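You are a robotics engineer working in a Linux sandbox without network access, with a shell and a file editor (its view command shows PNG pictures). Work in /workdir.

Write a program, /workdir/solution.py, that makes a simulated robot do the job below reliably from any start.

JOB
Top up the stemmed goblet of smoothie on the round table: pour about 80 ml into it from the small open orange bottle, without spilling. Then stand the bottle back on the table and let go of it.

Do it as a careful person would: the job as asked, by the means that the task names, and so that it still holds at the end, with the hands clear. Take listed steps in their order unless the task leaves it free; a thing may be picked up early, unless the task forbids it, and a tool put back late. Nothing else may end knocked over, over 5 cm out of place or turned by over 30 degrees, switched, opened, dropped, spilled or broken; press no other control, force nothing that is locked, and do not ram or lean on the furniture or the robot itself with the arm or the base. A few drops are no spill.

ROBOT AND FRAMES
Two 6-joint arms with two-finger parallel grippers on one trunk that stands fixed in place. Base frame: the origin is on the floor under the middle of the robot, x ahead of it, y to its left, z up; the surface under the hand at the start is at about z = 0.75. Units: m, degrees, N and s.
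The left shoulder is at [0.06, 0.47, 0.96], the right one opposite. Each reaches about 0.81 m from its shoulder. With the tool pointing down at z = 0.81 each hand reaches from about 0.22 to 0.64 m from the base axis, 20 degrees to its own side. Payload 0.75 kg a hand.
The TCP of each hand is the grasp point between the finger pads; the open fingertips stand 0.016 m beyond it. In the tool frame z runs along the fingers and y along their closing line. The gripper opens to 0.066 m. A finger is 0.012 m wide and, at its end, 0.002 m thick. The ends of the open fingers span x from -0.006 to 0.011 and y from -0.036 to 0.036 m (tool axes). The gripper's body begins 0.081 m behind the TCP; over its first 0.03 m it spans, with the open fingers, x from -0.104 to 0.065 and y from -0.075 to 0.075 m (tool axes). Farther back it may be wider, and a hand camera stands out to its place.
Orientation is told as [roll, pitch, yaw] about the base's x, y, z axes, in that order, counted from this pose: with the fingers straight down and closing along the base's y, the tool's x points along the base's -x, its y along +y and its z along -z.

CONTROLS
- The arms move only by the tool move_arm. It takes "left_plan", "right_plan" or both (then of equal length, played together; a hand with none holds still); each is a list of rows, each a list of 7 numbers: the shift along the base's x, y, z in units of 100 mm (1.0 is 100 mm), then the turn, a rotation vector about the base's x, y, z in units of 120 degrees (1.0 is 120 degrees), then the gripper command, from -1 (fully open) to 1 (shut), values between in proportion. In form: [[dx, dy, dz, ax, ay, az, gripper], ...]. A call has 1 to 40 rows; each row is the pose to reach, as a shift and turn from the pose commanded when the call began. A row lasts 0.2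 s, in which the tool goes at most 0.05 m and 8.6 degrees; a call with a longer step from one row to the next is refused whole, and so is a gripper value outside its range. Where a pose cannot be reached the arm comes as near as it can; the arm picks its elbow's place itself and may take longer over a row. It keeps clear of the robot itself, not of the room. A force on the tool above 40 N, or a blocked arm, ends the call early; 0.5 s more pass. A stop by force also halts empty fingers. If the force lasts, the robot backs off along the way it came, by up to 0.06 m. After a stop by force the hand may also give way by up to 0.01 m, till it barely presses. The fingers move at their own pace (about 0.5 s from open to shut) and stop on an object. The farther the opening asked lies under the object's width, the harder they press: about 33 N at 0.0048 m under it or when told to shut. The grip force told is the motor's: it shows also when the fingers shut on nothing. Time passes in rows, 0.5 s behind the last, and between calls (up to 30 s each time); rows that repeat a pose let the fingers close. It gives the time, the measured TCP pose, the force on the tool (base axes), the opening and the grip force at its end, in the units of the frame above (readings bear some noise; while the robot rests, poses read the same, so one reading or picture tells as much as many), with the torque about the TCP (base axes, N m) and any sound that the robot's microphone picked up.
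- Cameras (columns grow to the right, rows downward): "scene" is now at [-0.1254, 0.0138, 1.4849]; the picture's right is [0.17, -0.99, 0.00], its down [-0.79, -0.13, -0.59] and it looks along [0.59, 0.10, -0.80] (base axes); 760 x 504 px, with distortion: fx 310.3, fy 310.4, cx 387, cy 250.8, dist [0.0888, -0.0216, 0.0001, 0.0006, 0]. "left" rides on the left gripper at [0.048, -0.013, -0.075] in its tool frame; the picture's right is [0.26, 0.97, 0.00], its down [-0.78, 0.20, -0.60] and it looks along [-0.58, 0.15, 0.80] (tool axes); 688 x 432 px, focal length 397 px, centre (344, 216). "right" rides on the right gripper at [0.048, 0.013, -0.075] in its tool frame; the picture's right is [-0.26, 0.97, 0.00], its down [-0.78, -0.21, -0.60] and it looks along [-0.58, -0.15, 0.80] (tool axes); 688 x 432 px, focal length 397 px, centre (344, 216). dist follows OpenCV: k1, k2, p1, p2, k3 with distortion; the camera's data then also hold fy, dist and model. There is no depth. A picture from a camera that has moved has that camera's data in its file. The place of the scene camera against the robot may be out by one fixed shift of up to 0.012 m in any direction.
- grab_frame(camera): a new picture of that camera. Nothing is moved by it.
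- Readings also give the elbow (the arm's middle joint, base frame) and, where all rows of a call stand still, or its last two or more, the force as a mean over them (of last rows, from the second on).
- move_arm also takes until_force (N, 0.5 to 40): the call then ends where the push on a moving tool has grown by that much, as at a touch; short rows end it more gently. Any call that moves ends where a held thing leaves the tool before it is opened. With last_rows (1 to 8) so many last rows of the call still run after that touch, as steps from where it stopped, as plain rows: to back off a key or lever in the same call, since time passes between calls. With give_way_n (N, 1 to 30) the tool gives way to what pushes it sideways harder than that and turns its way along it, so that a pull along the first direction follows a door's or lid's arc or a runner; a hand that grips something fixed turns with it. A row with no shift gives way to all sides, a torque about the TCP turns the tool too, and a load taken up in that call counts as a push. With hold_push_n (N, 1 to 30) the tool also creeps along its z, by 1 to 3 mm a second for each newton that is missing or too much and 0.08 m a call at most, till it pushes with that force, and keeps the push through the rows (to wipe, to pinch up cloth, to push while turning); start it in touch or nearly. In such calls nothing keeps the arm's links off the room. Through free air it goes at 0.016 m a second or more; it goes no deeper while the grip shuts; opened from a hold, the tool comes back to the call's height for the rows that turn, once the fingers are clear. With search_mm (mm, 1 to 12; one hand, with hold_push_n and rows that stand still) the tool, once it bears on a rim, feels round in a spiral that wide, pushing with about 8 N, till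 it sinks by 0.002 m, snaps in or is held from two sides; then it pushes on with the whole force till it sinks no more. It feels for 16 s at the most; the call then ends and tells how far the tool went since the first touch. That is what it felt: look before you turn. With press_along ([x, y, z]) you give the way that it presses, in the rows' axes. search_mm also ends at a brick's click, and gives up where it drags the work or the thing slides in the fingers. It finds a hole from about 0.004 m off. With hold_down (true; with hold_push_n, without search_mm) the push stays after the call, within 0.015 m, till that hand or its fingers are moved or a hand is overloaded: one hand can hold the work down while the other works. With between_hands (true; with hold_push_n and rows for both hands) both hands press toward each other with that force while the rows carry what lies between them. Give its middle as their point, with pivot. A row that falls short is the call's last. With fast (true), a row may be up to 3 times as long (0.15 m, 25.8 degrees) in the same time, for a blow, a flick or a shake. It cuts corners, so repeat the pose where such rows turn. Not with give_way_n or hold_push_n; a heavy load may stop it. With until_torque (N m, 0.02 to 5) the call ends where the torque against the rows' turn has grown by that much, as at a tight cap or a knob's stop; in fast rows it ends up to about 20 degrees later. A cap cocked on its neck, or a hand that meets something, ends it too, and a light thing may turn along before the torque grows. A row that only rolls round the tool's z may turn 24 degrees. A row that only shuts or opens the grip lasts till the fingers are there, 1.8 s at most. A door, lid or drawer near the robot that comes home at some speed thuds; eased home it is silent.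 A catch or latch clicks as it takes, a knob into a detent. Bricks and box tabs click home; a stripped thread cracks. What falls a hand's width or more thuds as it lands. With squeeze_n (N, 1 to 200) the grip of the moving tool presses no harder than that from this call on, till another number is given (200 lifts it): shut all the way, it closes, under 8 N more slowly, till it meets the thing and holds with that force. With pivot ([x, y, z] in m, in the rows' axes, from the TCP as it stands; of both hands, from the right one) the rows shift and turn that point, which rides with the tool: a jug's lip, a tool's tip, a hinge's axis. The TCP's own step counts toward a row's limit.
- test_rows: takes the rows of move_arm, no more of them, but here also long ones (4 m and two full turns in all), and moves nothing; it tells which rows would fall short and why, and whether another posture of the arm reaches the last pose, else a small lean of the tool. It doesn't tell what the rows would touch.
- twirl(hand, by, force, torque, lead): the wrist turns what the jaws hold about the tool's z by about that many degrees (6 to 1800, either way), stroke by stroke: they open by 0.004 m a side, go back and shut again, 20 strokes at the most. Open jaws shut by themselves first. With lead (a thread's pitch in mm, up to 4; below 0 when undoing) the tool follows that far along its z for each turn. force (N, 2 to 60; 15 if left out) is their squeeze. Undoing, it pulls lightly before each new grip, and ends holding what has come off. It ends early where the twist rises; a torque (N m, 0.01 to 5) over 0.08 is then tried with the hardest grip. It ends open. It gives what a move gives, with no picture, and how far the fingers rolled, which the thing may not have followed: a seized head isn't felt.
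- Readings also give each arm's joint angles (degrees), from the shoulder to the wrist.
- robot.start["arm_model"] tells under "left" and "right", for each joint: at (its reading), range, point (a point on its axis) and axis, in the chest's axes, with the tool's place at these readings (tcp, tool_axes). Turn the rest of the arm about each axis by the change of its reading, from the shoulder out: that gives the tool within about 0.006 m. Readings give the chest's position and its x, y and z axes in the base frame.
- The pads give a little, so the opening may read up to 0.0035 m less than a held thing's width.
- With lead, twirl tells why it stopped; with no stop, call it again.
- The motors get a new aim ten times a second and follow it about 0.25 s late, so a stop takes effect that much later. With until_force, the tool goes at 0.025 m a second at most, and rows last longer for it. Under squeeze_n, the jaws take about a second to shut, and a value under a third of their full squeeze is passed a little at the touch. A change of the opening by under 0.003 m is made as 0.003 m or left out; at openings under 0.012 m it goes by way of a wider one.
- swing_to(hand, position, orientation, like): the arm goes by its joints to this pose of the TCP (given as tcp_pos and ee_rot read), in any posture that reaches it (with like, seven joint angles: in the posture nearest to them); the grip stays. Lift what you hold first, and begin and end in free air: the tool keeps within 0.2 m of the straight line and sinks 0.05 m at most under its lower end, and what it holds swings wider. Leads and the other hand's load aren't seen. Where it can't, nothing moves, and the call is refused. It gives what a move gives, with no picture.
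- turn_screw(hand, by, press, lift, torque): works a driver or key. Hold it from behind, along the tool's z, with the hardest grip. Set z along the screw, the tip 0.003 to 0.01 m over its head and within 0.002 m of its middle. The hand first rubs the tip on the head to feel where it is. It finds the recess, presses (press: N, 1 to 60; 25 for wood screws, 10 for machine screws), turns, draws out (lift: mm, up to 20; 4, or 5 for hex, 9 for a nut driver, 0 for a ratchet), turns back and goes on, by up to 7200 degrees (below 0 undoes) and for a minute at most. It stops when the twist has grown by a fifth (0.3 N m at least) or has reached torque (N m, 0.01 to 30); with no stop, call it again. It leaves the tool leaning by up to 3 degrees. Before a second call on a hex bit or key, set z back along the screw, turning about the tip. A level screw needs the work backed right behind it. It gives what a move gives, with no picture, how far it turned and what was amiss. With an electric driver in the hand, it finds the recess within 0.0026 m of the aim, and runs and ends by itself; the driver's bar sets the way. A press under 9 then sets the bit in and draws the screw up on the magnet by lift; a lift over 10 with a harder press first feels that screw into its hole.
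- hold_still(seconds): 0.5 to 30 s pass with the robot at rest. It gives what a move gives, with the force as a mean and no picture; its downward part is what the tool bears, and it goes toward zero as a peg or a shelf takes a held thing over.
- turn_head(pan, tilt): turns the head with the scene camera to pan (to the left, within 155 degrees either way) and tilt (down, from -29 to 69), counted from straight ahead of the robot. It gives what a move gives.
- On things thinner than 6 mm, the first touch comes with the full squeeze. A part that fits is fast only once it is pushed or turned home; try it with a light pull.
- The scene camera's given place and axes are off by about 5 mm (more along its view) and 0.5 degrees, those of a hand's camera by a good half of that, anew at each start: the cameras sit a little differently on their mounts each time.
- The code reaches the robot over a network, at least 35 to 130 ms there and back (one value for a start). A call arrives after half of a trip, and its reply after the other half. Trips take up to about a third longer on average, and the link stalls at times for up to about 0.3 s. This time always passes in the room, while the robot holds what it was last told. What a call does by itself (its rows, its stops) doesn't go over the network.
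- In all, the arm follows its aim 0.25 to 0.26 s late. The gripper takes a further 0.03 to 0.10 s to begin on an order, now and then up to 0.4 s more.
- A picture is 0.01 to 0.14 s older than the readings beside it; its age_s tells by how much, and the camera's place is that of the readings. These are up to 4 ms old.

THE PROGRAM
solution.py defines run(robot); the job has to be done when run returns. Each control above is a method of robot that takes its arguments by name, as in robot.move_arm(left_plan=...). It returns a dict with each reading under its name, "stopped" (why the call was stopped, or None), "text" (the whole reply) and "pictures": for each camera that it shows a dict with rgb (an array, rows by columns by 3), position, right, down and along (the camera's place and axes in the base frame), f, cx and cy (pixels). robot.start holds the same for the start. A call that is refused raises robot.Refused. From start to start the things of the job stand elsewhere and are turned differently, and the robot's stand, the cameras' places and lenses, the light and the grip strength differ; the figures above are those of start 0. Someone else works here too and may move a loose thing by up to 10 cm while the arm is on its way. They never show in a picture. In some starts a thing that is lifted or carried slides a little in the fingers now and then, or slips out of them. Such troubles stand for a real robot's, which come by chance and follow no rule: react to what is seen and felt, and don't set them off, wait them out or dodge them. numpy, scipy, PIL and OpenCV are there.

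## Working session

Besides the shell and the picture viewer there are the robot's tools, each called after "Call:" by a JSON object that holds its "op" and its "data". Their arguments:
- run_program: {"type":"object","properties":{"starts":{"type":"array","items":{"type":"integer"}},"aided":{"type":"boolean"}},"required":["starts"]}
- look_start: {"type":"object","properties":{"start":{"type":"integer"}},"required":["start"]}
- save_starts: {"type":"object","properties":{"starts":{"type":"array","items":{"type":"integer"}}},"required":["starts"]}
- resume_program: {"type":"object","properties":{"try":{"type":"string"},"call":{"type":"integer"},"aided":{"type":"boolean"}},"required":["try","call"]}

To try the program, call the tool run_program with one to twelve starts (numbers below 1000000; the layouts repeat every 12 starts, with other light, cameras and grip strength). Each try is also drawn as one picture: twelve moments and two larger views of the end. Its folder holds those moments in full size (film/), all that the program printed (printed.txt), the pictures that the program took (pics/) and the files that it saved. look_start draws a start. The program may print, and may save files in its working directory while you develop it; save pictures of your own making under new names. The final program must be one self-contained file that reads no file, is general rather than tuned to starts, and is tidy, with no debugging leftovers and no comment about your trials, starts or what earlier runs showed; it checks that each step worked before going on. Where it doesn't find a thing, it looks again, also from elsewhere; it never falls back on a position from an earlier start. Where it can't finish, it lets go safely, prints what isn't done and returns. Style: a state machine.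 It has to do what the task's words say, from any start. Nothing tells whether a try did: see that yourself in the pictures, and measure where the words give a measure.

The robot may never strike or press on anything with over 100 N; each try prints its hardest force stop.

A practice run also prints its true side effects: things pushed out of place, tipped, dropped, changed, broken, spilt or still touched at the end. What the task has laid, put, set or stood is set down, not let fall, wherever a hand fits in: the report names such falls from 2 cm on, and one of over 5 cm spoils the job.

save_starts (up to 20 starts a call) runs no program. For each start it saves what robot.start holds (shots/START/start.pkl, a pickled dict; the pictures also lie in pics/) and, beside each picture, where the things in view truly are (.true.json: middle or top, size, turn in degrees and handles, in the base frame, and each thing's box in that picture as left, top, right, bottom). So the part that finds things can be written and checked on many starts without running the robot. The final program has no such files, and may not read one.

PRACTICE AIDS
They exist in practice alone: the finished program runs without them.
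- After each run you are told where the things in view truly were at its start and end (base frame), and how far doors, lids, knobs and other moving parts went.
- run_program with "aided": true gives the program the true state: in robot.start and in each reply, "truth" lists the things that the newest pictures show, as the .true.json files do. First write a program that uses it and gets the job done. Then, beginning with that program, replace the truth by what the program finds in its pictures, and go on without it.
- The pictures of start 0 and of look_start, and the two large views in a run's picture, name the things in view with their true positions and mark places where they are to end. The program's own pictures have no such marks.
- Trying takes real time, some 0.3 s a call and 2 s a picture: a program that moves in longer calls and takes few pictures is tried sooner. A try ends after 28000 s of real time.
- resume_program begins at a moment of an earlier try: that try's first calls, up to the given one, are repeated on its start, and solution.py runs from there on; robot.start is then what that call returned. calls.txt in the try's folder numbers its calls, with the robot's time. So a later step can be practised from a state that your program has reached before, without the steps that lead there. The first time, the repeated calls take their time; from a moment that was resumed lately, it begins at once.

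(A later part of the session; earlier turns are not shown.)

```bash
cd /workdir && cat build.sh && wc -l src/*.py && cat src/00_head.py src/30_arm.py
```

```text
#!/bin/bash
# usage: build.sh [dev files...]
cd /workdir
python3 - "$@" <<'P'
import glob,sys
parts=[open(f).read().strip('\n') for f in sorted(glob.glob('src/*.py'))+['dev/'+a+'.py' for a in sys.argv[1:]]]
open('solution.py','w').write('\n\n\n'.join(parts)+'\n')
P
python3 -m py_compile solution.py
  109 src/00_head.py
  192 src/10_view.py
  192 src/20_bottle.py
   70 src/22_goblet.py
  147 src/30_arm.py
  467 src/40_job.py
 1177 total
"""Top up the goblet with about 80 ml from the bottle, then stand the bottle back.

The right hand takes the bottle from the side, guided by its own camera, and
pours by rolling its wrist. The left hand only carries a camera: it lines the
bottle's lip up with the goblet and reads the level of the smoothie.
Lengths are in metres, angles in degrees, volumes in millilitres.
"""
import warnings
from collections import namedtuple
from enum import Enum

import cv2
import numpy as np
from scipy.spatial.transform import Rotation

AHEAD, UP = np.array([1.0, 0.0, 0.0]), np.array([0.0, 0.0, 1.0])
TABLE_Z, MAT_Z = 0.75, 0.752

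# The robot.
SHOULDER = {"left": np.array([0.06, 0.47, 0.96]), "right": np.array([0.06, -0.47, 0.96])}
UPPER_ARM, FOREARM, HAND, ELBOW_OFFSET = 0.3059, 0.3, 0.2, 11.31
FRICTION = np.array([1.15, 0.35])  # the angles by which the shoulder and the elbow trail their aims
OPEN, SHUT = -1.0, 1.0
FINGERS_DOWN = np.diag([-1.0, 1.0, -1.0])
FINGER_FACE = np.array([[0.0175, -0.014], [0.0075, 0.016], [-0.0024, 0.016], [-0.0057, -0.006]])  # tool x, z
HAND_CORNERS = np.array([[x, side * y, z] for side in (1, -1) for x, y, z in (
    (-0.008, 0.033, -0.006), (-0.028, 0.047, -0.045), (-0.03, 0.075, -0.081), (-0.104, 0.03, -0.081))])

# The bottle: heights above its foot, and radii.
BOTTLE_HEIGHTS = [0.0, 0.005, 0.085, 0.0935, 0.108, 0.122, 0.126, 0.148]
BOTTLE_RADII = [0.024, 0.028, 0.028, 0.0265, 0.0214, 0.0167, 0.0165, 0.0165]
BOTTLE_TOP, BOTTLE_RADIUS, LIP_RADIUS = 0.148, 0.028, 0.016
LABEL_TOP, BAND_HEIGHT, BAND_WIDTH = 0.083, 0.0803, 0.0056
LABEL_PANELS = [[-22, 78, 0.0172, 0.0774], [102, 202, 0.0172, 0.0774], [228, 312, 0.0636, 0.0774]]  # angles, heights
COLLAR_HEIGHT, COLLAR_RADIUS, COLLAR_TOP_RADIUS = 0.1322, 0.0195, 0.0187

# The goblet: heights above its foot, and outer radii.
BOWL_HEIGHTS = [0.045, 0.052, 0.06, 0.07, 0.08, 0.09, 0.10, 0.11, 0.125, 0.145, 0.17]
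BOWL_RADII = [0.0065, 0.014, 0.0216, 0.0292, 0.0344, 0.0381, 0.0403, 0.0412, 0.0405, 0.0374, 0.032]
RIM_HEIGHT, RIM_RADIUS, FOOT_RADIUS, GOBLET_RADIUS, BOWL_WALL = 0.169, 0.0307, 0.0345, 0.041, 0.0012
USUAL_LEVEL = 0.09
LID_HEIGHT, LID_RADIUS = 0.015, 0.021


# ---------------------------------------------------------------- geometry

def unit(v):
    return v / np.maximum(np.linalg.norm(v, axis=-1, keepdims=True), 1e-12)


def dot(a, b):
    return np.sum(a * b, axis=-1, keepdims=True)


def flat(v):
    return v * [1.0, 1.0, 0.0]


def angle_between(a, b):
    return float(np.degrees(np.arccos(np.clip(unit(a) @ unit(b), -1, 1))))


def turn(axis, degrees):
    return Rotation.from_euler(axis, degrees, degrees=True).as_matrix()


def turn_by(vector):
    return Rotation.from_rotvec(vector, degrees=True).as_matrix()


def turn_onto(a, b):
    """The shortest rotation that takes direction a to direction b."""
    return turn_by(unit(np.cross(a, b)) * angle_between(a, b))


def rotation_vector(matrix):
    return Rotation.from_matrix(matrix).as_rotvec(degrees=True)


def euler_angles(order, matrix):
    with warnings.catch_warnings():
        warnings.simplefilter("ignore")  # at gimbal lock any of the solutions will do
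        return Rotation.from_matrix(matrix).as_euler(order, degrees=True)


class Pose(namedtuple("Pose", "at axes")):
    """A tool pose: the TCP, and the tool's axes as columns."""

    def shifted(self, by):
        return Pose(self.at + by, self.axes)

    def turned(self, rotation, pivot):
        return Pose(pivot + rotation @ (self.at - pivot), rotation @ self.axes)


class Thing(namedtuple("Thing", "foot axis front", defaults=(UP, AHEAD))):
    """A round thing: the middle of its foot, its axis and the way it faces. Each may be a stack of guesses."""

    def point(self, height):
        return self.foot + height * self.axis

    def shifted(self, by):
        return self._replace(foot=self.foot + by)

    def seen_from(self, pose):
        return Thing((self.foot - pose.at) @ pose.axes, self.axis @ pose.axes, self.front @ pose.axes)

    def carried_by(self, pose):
        return Thing(pose.at + pose.axes @ self.foot, pose.axes @ self.axis, pose.axes @ self.front)
# ---------------------------------------------------------------- the arms

class Setback(Exception):
    """A step didn't work out."""


def take_picture(robot, camera):
    return View(robot.grab_frame(camera=camera)["pictures"][camera])


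def tool_axes(heading, dip, roll=0.0):
    """Fingers pointing toward a heading and dipped below level; at roll 0 the camera is underneath."""
    return turn("z", heading) @ turn("y", dip - 90) @ FINGERS_DOWN @ turn("z", roll)


def heading_of(direction):
    return float(np.degrees(np.arctan2(direction[1], direction[0])))


def toward(heading):
    return turn("z", heading)[:, 0]


class Arm:
    """One arm. Its joints are soft, so the pose that it reads trails the pose that it is aimed at."""

    def __init__(self, robot, hand):
        self.robot, self.hand, self.shoulder = robot, hand, SHOULDER[hand]
        self.grip = OPEN
        self.camera_offset = np.zeros(3)
        self.droop = np.zeros(2)  # the part of the shoulder's and the elbow's lag that comes from weight
        self.note(robot.start)
        self.aim = self.pose

    def note(self, reply):
        self.pose = Pose(np.array(reply[f"{self.hand}_tcp_pos"]),
                         turn("xyz", reply[f"{self.hand}_ee_rot"]) @ FINGERS_DOWN)
        self.opening, self.grip_force = reply[f"{self.hand}_opening"], reply[f"{self.hand}_finger_force"]
        self.elbow = np.array(reply[f"{self.hand}_elbow"])

    def calibrate_camera(self):
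        self.camera_offset, _ = fit_camera_mount(take_picture(self.robot, self.hand), self.pose, self.opening)

    def look(self):
        view = take_picture(self.robot, self.hand)
        view.origin += self.pose.axes @ self.camera_offset
        hide_fingers(view, self.pose, self.opening)
        return view

    def heading_to(self, point):
        return heading_of(point - self.shoulder)

    def outward(self, point, dip, roll=0.0):
        """The pose at a point with the fingers pointing away from the shoulder."""
        return Pose(np.array(point), tool_axes(self.heading_to(point), dip, roll))

    def span_to(self, point):
        return np.linalg.norm(flat(point - self.shoulder))

    def to_the_right(self, pose, distance):
        """A pose swung so far to the right round the shoulder."""
        return pose.turned(turn("z", -np.degrees(distance / self.span_to(pose.at))), self.shoulder)

    def bends(self, pose):
        """The shoulder's and the elbow's angles for a pose, with the elbow up."""
        wrist = pose.at - HAND * pose.axes[:, 2] - self.shoulder
        span = np.linalg.norm(wrist)
        upper, fore = (np.degrees(np.arccos(min((a * a + span * span - b * b) / (2 * a * span), 1)))
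                       for a, b in ((UPPER_ARM, FOREARM), (FOREARM, UPPER_ARM)))
        return np.array([angle_between(wrist, UP) - upper - ELBOW_OFFSET, upper + fore + ELBOW_OFFSET])

    def lag(self):
        return self.bends(self.aim) - self.bends(self.pose)

    def swing(self, point, dip, roll=0.0):
        """Go by the joints to an outward pose, with the elbow up and the forearm untwisted."""
        target = self.outward(point, dip, roll)
        shoulder, elbow = self.bends(target)
        side = 1 if self.hand == "right" else -1
        joints = [side * self.heading_to(point), shoulder, 0, elbow, 0, 90 - shoulder - elbow + dip, side * roll]
        reply = self.robot.swing_to(hand=self.hand, position=target.at.tolist(), like=[float(q) for q in joints],
                                    orientation=euler_angles("xyz", target.axes @ FINGERS_DOWN).tolist())
        self.arrive(reply, target)

    def arrive(self, reply, aim):
        before = self.bends(self.pose)
        self.note(reply)
        trouble = reply["stopped"] or next((key for key in reply if "out of reach" in key), None)
        self.aim = self.pose if trouble else aim
        if trouble:
            raise Setback(f"the {self.hand} arm didn't get there: {trouble}")
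        moved = self.bends(self.pose) - before
        self.droop = np.where(np.abs(moved) > 0.3, self.lag() - np.sign(moved) * FRICTION, self.droop)

    def play(self, aims, **options):
        for first in range(0, len(aims), 20):
            part = aims[first:first + 20]
            rows = [[*(10 * (aim.at - self.aim.at)), *(rotation_vector(aim.axes @ self.aim.axes.T) / 120), self.grip]
                    for aim in part]
            self.arrive(self.robot.move_arm(**{f"{self.hand}_plan": np.array(rows).tolist()}, **options), part[-1])

    def way(self, start, end, step, turn_step, swing=0.0):
        """Aims that lead smoothly from one pose to another, on an arc that swings so far round the shoulder."""
        first, last = start.at - self.shoulder, turn("z", -swing) @ (end.at - self.shoulder)
        twist = rotation_vector(turn("z", -swing) @ end.axes @ start.axes.T)
        length = np.linalg.norm(last - first) + abs(np.radians(swing)) * np.linalg.norm([first, last], axis=1).max()
        count = int(1.6 * max(length / step, (np.linalg.norm(twist) + abs(swing)) / turn_step)) + 1
        shares = (1 - np.cos(np.pi * np.arange(1, count + 1) / count)) / 2
        return [Pose(start.at + share * (last - first), turn_by(share * twist) @ start.axes)
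                .turned(turn("z", share * swing), self.shoulder) for share in shares]

    def sweep(self, target, step=0.045, turn_step=8.0):
        swing = self.heading_to(target.at) - self.heading_to(self.aim.at)
        self.play(self.way(self.aim, target, step, turn_step, swing))

    def braced(self, target):
        """The aim at which the shoulder and the elbow are both about to move toward a target."""
        needed = self.bends(target) - self.bends(self.pose)
        ways = np.sign(needed) * (np.abs(needed) > 0.25)
        shoulder, elbow = ways * np.clip(ways * (self.droop - self.lag()) + FRICTION, 0, 2 * FRICTION)
        hinge = toward(self.heading_to(self.pose.at - HAND * self.pose.axes[:, 2]) + 90)
        return self.aim.turned(turn_by(elbow * hinge), self.elbow).turned(turn_by(shoulder * hinge), self.shoulder)

    def nudge(self, target, step=0.02, turn_step=5.0):
        """Move the aim by what the readings still lack of a target."""
        start = self.braced(target)
        end = Pose(start.at + target.at - self.pose.at, target.axes @ self.pose.axes.T @ start.axes)
        self.play([start] + self.way(start, end, step, turn_step))

    def settle(self, target, within=0.002, tries=3):
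        for _ in range(tries):
            self.nudge(target)
            if np.linalg.norm(target.at - self.pose.at) < within:
                break

    def shut(self, squeeze):
        self.grip = SHUT
        self.play([self.aim] * 7, squeeze_n=squeeze)

    def open(self):
        self.grip = OPEN
        self.play([self.aim] * 5)

    def wait(self, seconds):
        self.note(self.robot.hold_still(seconds=seconds))
```

```bash
cd /workdir && cat src/40_job.py
```

```text
# ---------------------------------------------------------------- the job

AMOUNT = 80.0
PARKED = {"left": np.array([0.53, 0.38, 1.1]), "right": np.array([0.5, -0.35, 1.1])}
HEAD_POSES = [(0, 48), (25, 55), (-10, 45)]
LOOKOUTS = np.array([[0.3, 0.21, 1.19], [0.205, 0.15, 1.19]])
CAMERA_UPRIGHT = -165.0  # the left hand's roll
CARRY_Z = 1.09
SQUEEZE = 30.0  # N; the gripper's full squeeze is too much for the bottle
PLATE_CLEAR_X = 0.205  # a low hand stays this far ahead, off the robot's own base plate
SAFE_TILT, LAST_TILT = 45.0, 105.0
LIP_ABOVE = 0.033  # the least height of the bottle's lip over the goblet's rim
MOST_SETBACKS = 6

# A way to hold the bottle: the range of openings that it reads, and the stances that lead in to it,
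# each as (distance from the bottle's axis, height above its foot, dip).
# The neck is held only to shift a bottle that stands where the hand can't get at its body.
Hold = namedtuple("Hold", "openings stances")
BY_BODY = Hold((0.040, 0.060), [(0.11, 0.088, 30), (0.065, 0.064, 18), (0.028, 0.059, 14), (0.0, 0.058, 14)])
BY_NECK = Hold((0.018, 0.045), [(0.115, 0.125, 33), (0.085, 0.125, 33), (0.04, 0.136, 30), (-0.002, 0.136, 30)])


class State(Enum):
    PREPARE, SURVEY, REACH, GRASP, LIFT, CARRY, WATCH, LINE_UP, POUR, MEASURE = range(10)
    BRING_BACK, LOWER, SET_DOWN, LET_GO, BACK_OFF, WITHDRAW, RECOVER, END = range(10, 18)


def stance_at(bottle, heading, stance):
    distance, height, dip = stance
    lean = turn_onto(UP, bottle.axis)
    return Pose(bottle.point(height) - distance * lean @ toward(heading), lean @ tool_axes(heading, dip))


def room_beside(spot, heading, thing):
    """How far a thing is from the line along which the hand comes to a spot."""
    offset = flat(thing.foot - spot)
    behind = np.clip(-offset @ toward(heading), 0, 0.3)
    return np.linalg.norm(offset + behind * toward(heading)) - np.interp(behind, [0, 0.06], [0.045, 0.078])


class Job:
    def __init__(self, robot):
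        self.robot = robot
        self.left, self.right = Arm(robot, "left"), Arm(robot, "right")
        self.bottle = self.goblet = self.lid = None  # as the scene camera places them
        self.hold, self.heading = BY_BODY, 0.0
        self.standing = None  # the bottle on the table, as the right arm's readings place it
        self.held = None  # the bottle in the right tool's frame, while it is gripped
        self.grasp_opening = 0.0
        self.watched = None  # the goblet as the left arm's readings place it, while that arm watches
        self.clearness = 0.0  # how well the watched goblet fitted its picture at first
        self.misread = np.zeros(3)  # from where the right arm's readings place the lip to where it is seen
        self.first_level, self.level = None, USUAL_LEVEL
        self.tilt = self.steepest = self.stretch = 0.0
        self.pouring_over = self.stands_free = False
        self.setbacks, self.failed = 0, None

    def run(self):
        state = State.PREPARE
        while state is not State.END:
            try:
                state = getattr(self, state.name.lower())()
            except (Setback, self.robot.Refused) as trouble:
                print(f"{state.name}: {trouble}")
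                self.setbacks += 1
                self.failed = self.failed if state is State.RECOVER else state
                state = State.RECOVER if self.setbacks < 2 * MOST_SETBACKS else State.END
        self.report()

    def poured(self):
        return 0.0 if self.first_level is None else volume_between(self.first_level, self.level)

    def report(self):
        print(f"Poured about {self.poured():.0f} ml.")
        if abs(self.poured() - AMOUNT) > 12:
            print(f"Not done: the goblet should have got {AMOUNT:.0f} ml.")
        if not self.stands_free:
            print("Not done: the bottle wasn't seen standing free on the table.")

    # ------------------------------------------------------------ looking and planning

    def head_views(self):
        for pan, tilt in HEAD_POSES:
            self.robot.turn_head(pan=pan, tilt=tilt)
            yield take_picture(self.robot, "scene")

    def overviews(self):
        """Views of the table: from the head, and if those don't do, from the left hand."""
        yield from self.head_views()
        for lookout in LOOKOUTS:
            self.left.sweep(self.left.outward(lookout, 20.0, CAMERA_UPRIGHT))
            view = self.left.look()
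            self.park_left()
            yield view

    def see_lid(self, view, bottle):
        view.hide_thing(bottle, BOTTLE_TOP, BOTTLE_RADIUS)
        view.hide_thing(self.goblet, RIM_HEIGHT, GOBLET_RADIUS)
        self.lid = find_lid(view)

    def check_table(self):
        """Someone may have moved a thing since the survey."""
        view = take_picture(self.robot, "scene")
        for known, found in ((self.goblet, find_goblet(view, self.level)), (self.bottle, find_bottle(view))):
            if found and np.linalg.norm(found.foot - known.foot) > 0.015:
                raise Setback("something on the table has been moved")

    def free_heading(self, spot, hold):
        """The easiest heading from which the right hand can work at a spot, or None."""
        easiest = self.right.heading_to(spot)
        others = [(self.goblet, GOBLET_RADIUS + 0.025)]
        if hold is BY_BODY and self.lid:
            others.append((self.lid, 0.0))
        for heading in easiest + np.array(sorted(range(-42, 43, 3), key=abs)):
            cos, sin, _ = toward(heading)
            rear = spot[0] - max(back * cos + side * sin for back, side in ((0.081, 0.075), (0.19, 0.075), (0.25, 0.03)))
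            if ((hold is BY_NECK or rear > PLATE_CLEAR_X)
                    and all(room_beside(spot, heading, thing) > needed for thing, needed in others)):
                return heading
        return None

    def free_spot(self):
        """Where to stand the bottle: where it was, if the hand can hold its body there; else close by."""
        if self.hold is BY_BODY and self.free_heading(self.bottle.foot, BY_BODY) is not None:
            return self.bottle.foot
        shifts = [np.array([x, y, 0]) for x in np.arange(-0.06, 0.15, 0.01) for y in np.arange(-0.12, 0.121, 0.01)]
        for shift in sorted(shifts, key=np.linalg.norm):
            spot = self.bottle.foot + shift
            if all(self.free_heading(spot + 0.025 * toward(side), BY_BODY) is not None for side in range(0, 360, 90)):
                return spot
        return self.bottle.foot

    def carrying_pose(self, over):
        outward = toward(self.right.heading_to(over)) * min(self.right.span_to(over), 0.71)
        height = CARRY_Z + (max(self.grip_height() - LABEL_TOP, 0) if self.held else 0)
        return self.right.outward(flat(self.right.shoulder) + outward + height * UP, 2.0)

    def see_standing(self, shift=0.01):
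        bottle, quality = track_bottle(self.right.look(), self.standing, shift, 3.0, 0.05)
        ahead = bottle.seen_from(self.right.pose).point(0.06)[2]
        if quality < np.interp(ahead, [0.005, 0.03], [0.25, 0.32]):  # from close by, less of it shows
            raise Setback("the bottle isn't where it was")
        self.standing = bottle

    def gripping(self):
        return self.right.grip_force > 5 and self.right.opening > 0.015

    def check_grip(self):
        if not self.gripping():
            raise Setback("the bottle isn't in the hand")

    def grip_height(self):
        return -self.held.foot @ self.held.axis

    def see_held(self):
        """Check the grip, and follow the bottle if it has slid in the fingers. Tells whether the hold does for pouring."""
        self.check_grip()
        if self.hold is BY_NECK:
            return False
        bottle, quality = track_held(self.right.look(), self.right.pose, self.held)
        narrowed = self.grasp_opening - self.right.opening
        if quality < 0.25 or narrowed > 0.008:  # past the label, only the opening tells how far up the fingers are
            height = np.interp(narrowed, [0.0, 0.008, 0.02], [0.09, 0.1, 0.135])
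            self.held = self.held.shifted((self.grip_height() - height) * self.held.axis)
            return False
        if np.linalg.norm(bottle.point(BOTTLE_TOP) - self.held.point(BOTTLE_TOP)) > 0.004:
            self.held = bottle
        ahead = self.held.point(self.grip_height())[2]
        return self.grip_height() < LABEL_TOP and -0.016 < ahead < 0.012 and abs(self.held.axis[2]) < 0.5

    def see_held_well(self):
        if not self.see_held():
            raise Setback("the bottle has slid too far in the fingers")

    def see_level(self):
        view = self.left.look()
        level, quality = read_level(view, self.watched)
        if quality < 0.25 or goblet_support(view, self.watched, level, 1.2) < 0.77 * self.clearness:
            raise Setback("the goblet isn't where it was")
        self.level = level
        return view

    def see_lip(self, *shifts):
        """Read the level, and find the bottle's mouth against the goblet. Tells whether it showed clearly."""
        near, far = self.see_level(), take_picture(self.robot, "scene")
        near.anchor(self.watched, self.goblet, RIM_HEIGHT)
        for view in (near, far):
            view.hide_thing(self.goblet, self.level + 0.005, GOBLET_RADIUS)
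        read = self.held.carried_by(self.right.pose)
        misread = self.misread
        for shift in shifts:
            seen, quality = fit_mouth(near, far, self.goblet.foot, read.shifted(misread), shift)
            misread = seen.point(COLLAR_HEIGHT) - read.point(COLLAR_HEIGHT)
        clear = quality > 0.18
        if clear:
            self.misread = misread
        return clear

    def pouring_pose(self, tilt, aside=0.0):
        """The pose that tips the bottle so far, with its lip over the goblet and the hand clear of it."""
        rim = self.goblet.point(RIM_HEIGHT) - self.misread
        heading = self.right.heading_to(rim)
        pose = Pose(np.zeros(3), tool_axes(heading - 7 - 15 * self.stretch, 5.0, -tilt))
        bottle = self.held.carried_by(pose)
        short = np.interp(tilt, [45, 57, 75], [0.024, 0.011, 0.004]) * unit(flat(bottle.axis))
        pose = pose.shifted(-lip_of(bottle) - short - 0.007 * self.stretch * toward(heading))
        corners = pose.at + HAND_CORNERS @ pose.axes.T
        lowest = np.interp(np.linalg.norm(flat(corners), axis=1), [0.04, 0.12], [0.018, -0.16])
        pose = pose.shifted(rim + max(LIP_ABOVE, np.max(lowest - corners[:, 2])) * UP)
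        return self.right.to_the_right(pose, aside)

    def judge_stretch(self):
        """A nearly straight arm reads its own friction as a great force. For a far goblet the hand
        is therefore turned so that the bottle adds to its reach."""
        self.stretch = np.interp(self.right.span_to(self.goblet.foot - self.misread), [0.7, 0.735], [0.0, 1.0])

    def right_bottle(self):
        """Tip the bottle back to where nothing flows."""
        if self.tilt > SAFE_TILT:
            self.tilt = SAFE_TILT
            self.right.nudge(self.pouring_pose(SAFE_TILT).shifted(0.015 * UP), turn_step=7.0)

    def park_left(self):
        self.left.sweep(self.left.aim.shifted(max(1.02 - self.left.aim.at[2], 0) * UP))
        self.left.sweep(self.left.outward(PARKED["left"], -10.0, CAMERA_UPRIGHT))
        self.watched = None

    # ------------------------------------------------------------ the states

    def prepare(self):
        self.right.swing(PARKED["right"], 0.0)
        self.left.swing(PARKED["left"], 0.0)
        self.left.swing(PARKED["left"], -10.0, CAMERA_UPRIGHT)
        self.right.calibrate_camera()
        return State.SURVEY

    def survey(self):
        goblet = bottle = None
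        for view in self.overviews():
            goblet = goblet or find_goblet(view, self.level)
            if goblet:
                view.hide_thing(goblet, self.level + 0.005, GOBLET_RADIUS)
            bottle = bottle or find_bottle(view)
            if goblet and bottle:
                self.goblet, self.bottle, self.stands_free = goblet, bottle, True
                self.see_lid(view, bottle)
                return State.END if self.pouring_over else State.REACH
        raise Setback("the bottle and the goblet aren't both seen standing")

    def reach(self):
        for self.hold in (BY_BODY, BY_NECK):
            self.heading = self.free_heading(self.bottle.foot, self.hold)
            if self.heading is not None:
                break
        else:
            raise Setback("there is no room for the hand beside the bottle")
        stance = stance_at(self.bottle, self.heading, self.hold.stances[0])
        self.right.sweep(self.right.outward(flat(stance.at) + 1.02 * UP, 8.0))
        self.check_table()
        self.right.sweep(stance)
        self.check_table()
        self.standing, quality = fit_bottle(self.right.look(), self.bottle, [0.065, 0.065, 0.035], 12.0)
        if quality < 0.38:
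            raise Setback("the hand's camera doesn't find the bottle")
        return State.GRASP

    def grasp(self):
        for stance in self.hold.stances[1:]:
            for _ in range(4):
                self.right.settle(stance_at(self.standing, self.heading, stance))
                if self.hold is BY_BODY or stance[0] > 0.06:
                    self.see_standing()
                off = (stance_at(self.standing, self.heading, stance).at - self.right.pose.at) @ self.right.pose.axes
                if np.all(np.abs(off) < [0.005, 0.003, 0.004]):
                    break
            if np.any(np.abs(off) > 0.009):
                raise Setback("the fingers don't line up with the bottle")
        self.stands_free = False
        self.right.shut(SQUEEZE)
        if not self.hold.openings[0] < self.right.opening < self.hold.openings[1]:
            raise Setback("the fingers didn't close on the bottle")
        if self.hold is BY_BODY:
            self.see_standing(0.006)
        self.held, self.grasp_opening = self.standing.seen_from(self.right.pose), self.right.opening
        return State.LIFT

    def lift(self):
        """Close to the table, a bottle that slides can still be saved: go up in short steps, and check each."""
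        self.right.settle(self.right.pose.shifted(0.028 * UP), within=0.01)
        if self.hold is BY_NECK:
            return State.LOWER
        self.see_held_well()
        if self.clearance() < 0.085:
            return State.LIFT
        self.right.sweep(self.carrying_pose(self.right.aim.at), 0.03, 6.0)
        self.see_held_well()
        return State.CARRY

    def carry(self):
        self.right.sweep(self.right.to_the_right(self.carrying_pose(self.goblet.foot), 0.17), 0.035, 6.0)
        self.see_held_well()
        return State.WATCH

    def watch(self):
        goblet = next(filter(None, (find_goblet(view, self.level) for view in self.head_views())), None)
        if not goblet:
            raise Setback("the goblet isn't seen")
        moved, self.goblet = np.linalg.norm(goblet.foot - self.goblet.foot) > 0.02, goblet
        if moved:
            return State.CARRY
        self.watched = goblet
        self.left.sweep(self.watching_pose(0.2).shifted(0.06 * UP))
        for distance, shift in ((0.19, 0.07), (0.175, 0.02)):
            self.left.settle(self.watching_pose(distance), within=0.012)
            self.watched, self.clearness = fit_goblet(self.left.look(), self.watched, self.level, shift)
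            if self.clearness < 0.35:
                raise Setback("the hand's camera doesn't find the goblet")
        self.see_level()
        return State.LINE_UP

    def watching_pose(self, distance):
        middle = self.watched.point(0.14)
        return self.left.outward(middle - distance * toward(self.left.heading_to(middle)) + 0.068 * UP,
                                 -18.0, CAMERA_UPRIGHT)

    def line_up(self):
        self.tilt, self.misread = SAFE_TILT, np.zeros(3)
        self.judge_stretch()
        self.right.sweep(self.pouring_pose(SAFE_TILT, 0.085).shifted(0.025 * UP), 0.025, 5.0)
        for aside, shifts in ((0.085, (0.07, 0.015)), (0.035, (0.03, 0.015)), *[(0.0, (0.015,))] * 3):
            self.judge_stretch()
            self.right.settle(self.pouring_pose(SAFE_TILT, aside), within=0.005 + aside / 10)
            self.see_held_well()
            if not self.see_lip(*shifts):
                raise Setback("the bottle's mouth isn't seen")
            if np.linalg.norm(self.pouring_pose(SAFE_TILT).at - self.right.pose.at) < 0.008:
                self.first_level = self.first_level or self.level
                return State.POUR
        raise Setback("the bottle's lip doesn't line up with the goblet")

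    def pour(self):
        while self.poured() < AMOUNT - 3 and self.tilt < LAST_TILT:
            if self.tilt < max(56.0, self.steepest - 5):
                self.tilt += 4.0
            else:
                self.tilt += np.clip((AMOUNT - self.poured()) / 28, 0.4, 2.0)
            self.steepest = max(self.steepest, self.tilt)
            self.right.settle(self.pouring_pose(self.tilt), within=0.006, tries=2)
            self.see_held_well()
            if not (self.see_lip(0.008) or self.see_lip(0.03, 0.015)):
                raise Setback("the bottle's mouth isn't seen")
            if abs(self.poured() - AMOUNT) < 3:
                self.right.wait(1.0)
                self.see_level()
        return State.MEASURE

    def measure(self):
        self.right_bottle()
        self.right.wait(1.5)
        self.see_level()
        self.pouring_over = self.poured() > AMOUNT - 7 or self.steepest >= LAST_TILT
        return State.BRING_BACK if self.pouring_over else State.POUR

    def leave_goblet(self):
        if self.tilt:
            self.right_bottle()
            self.right.nudge(self.pouring_pose(SAFE_TILT, 0.06).shifted(0.03 * UP))
            self.tilt = 0.0
        self.right.sweep(self.carrying_pose(self.right.aim.at), 0.03, 6.0)
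        if self.watched:
            self.park_left()

    def bring_back(self):
        self.leave_goblet()
        self.see_held()
        view = take_picture(self.robot, "scene")
        self.goblet = find_goblet(view, self.level) or self.goblet
        self.see_lid(view, self.held.carried_by(self.right.pose))
        self.right.sweep(self.carrying_pose(self.free_spot()), 0.035, 6.0)
        return State.LOWER

    def placing_pose(self, above):
        """The pose that holds the bottle upright so far above its spot, however it lies in the hand."""
        axes = stance_at(self.standing, self.heading, self.hold.stances[-1]).axes
        axes = turn_onto(axes @ self.held.axis, self.standing.axis) @ axes
        return Pose(self.standing.point(above) - axes @ self.held.foot, axes)

    def clearance(self):
        return (self.held.carried_by(self.right.pose).foot - self.standing.foot)[2]

    def lower(self):
        spot = self.free_spot()
        heading = self.free_heading(spot, self.hold)
        self.heading = self.heading if heading is None else heading
        self.standing, self.bottle = self.standing.shifted(spot - self.bottle.foot), Thing(spot)
        self.see_held()
        if self.clearance() > 0.07:
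            self.right.sweep(self.placing_pose(0.065), 0.03, 6.0)
            self.see_held()
        if self.clearance() > 0.02 or self.hold is BY_NECK:
            self.right.settle(self.placing_pose(0.03), within=0.006)
        return State.SET_DOWN

    def set_down(self):
        """Aim lower and lower, till the hand no longer follows."""
        lowest = stance_at(self.standing, self.heading, self.hold.stances[-1]).at[2] - 0.025
        self.right.nudge(self.right.pose.shifted(-0.005 * UP))
        stalls = 0
        while stalls < (2 if self.clearance() < 0.012 else 3):
            before = self.right.pose.at[2]
            self.right.play([self.right.aim.shifted(-0.005 * UP)])
            self.check_grip()
            stalls = stalls + 1 if before - self.right.pose.at[2] < 0.002 else 0
            if self.right.pose.at[2] < lowest:
                raise Setback("the table isn't felt under the bottle")
        self.right.play([self.right.aim.shifted(0.006 * UP)])
        return State.LET_GO

    def let_go(self):
        label_in_sight = self.grip_height() < LABEL_TOP
        self.standing, self.held = self.held.carried_by(self.right.pose), None
        self.right.open()
        if label_in_sight:
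            self.see_standing()
        return State.BACK_OFF

    def back_off(self):
        *targets, gripped = (stance_at(self.standing, self.heading, stance) for stance in self.hold.stances)
        higher = max(self.right.pose.at[2] - gripped.at[2], 0)
        for target in reversed(targets):
            if (self.right.pose.at - target.at) @ toward(self.heading) > 0.01:
                self.right.settle(target.shifted(higher * UP), within=0.008)
        return State.WITHDRAW

    def withdraw(self):
        self.right.sweep(self.carrying_pose(self.right.aim.at))
        self.right.sweep(self.right.outward(PARKED["right"], 0.0))
        return State.SURVEY

    def recover(self):
        """Get clear after a setback, and take the job up again from a state that is known."""
        self.pouring_over |= self.setbacks >= MOST_SETBACKS
        if self.failed in (State.PREPARE, State.SURVEY, State.WITHDRAW):
            return State.END if self.pouring_over else State.PREPARE
        if self.failed in (State.REACH, State.BACK_OFF):
            return State.WITHDRAW
        if self.failed in (State.GRASP, State.LET_GO):
            self.right.open()
            return State.BACK_OFF
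        if self.failed is State.SET_DOWN:
            return State.LET_GO
        self.right_bottle()
        self.right.wait(0.5)  # for a second reading of the grip
        if self.failed in (State.LIFT, State.LOWER):
            return State.LOWER if self.gripping() else State.LET_GO
        held_well = self.gripping() and self.see_held()
        self.leave_goblet()
        if self.gripping():
            return State.CARRY if held_well and not self.pouring_over else State.BRING_BACK
        print("The bottle has slipped out of the hand.")
        self.held = None
        self.right.open()
        return State.WITHDRAW


def run(robot):
    Job(robot).run()
```

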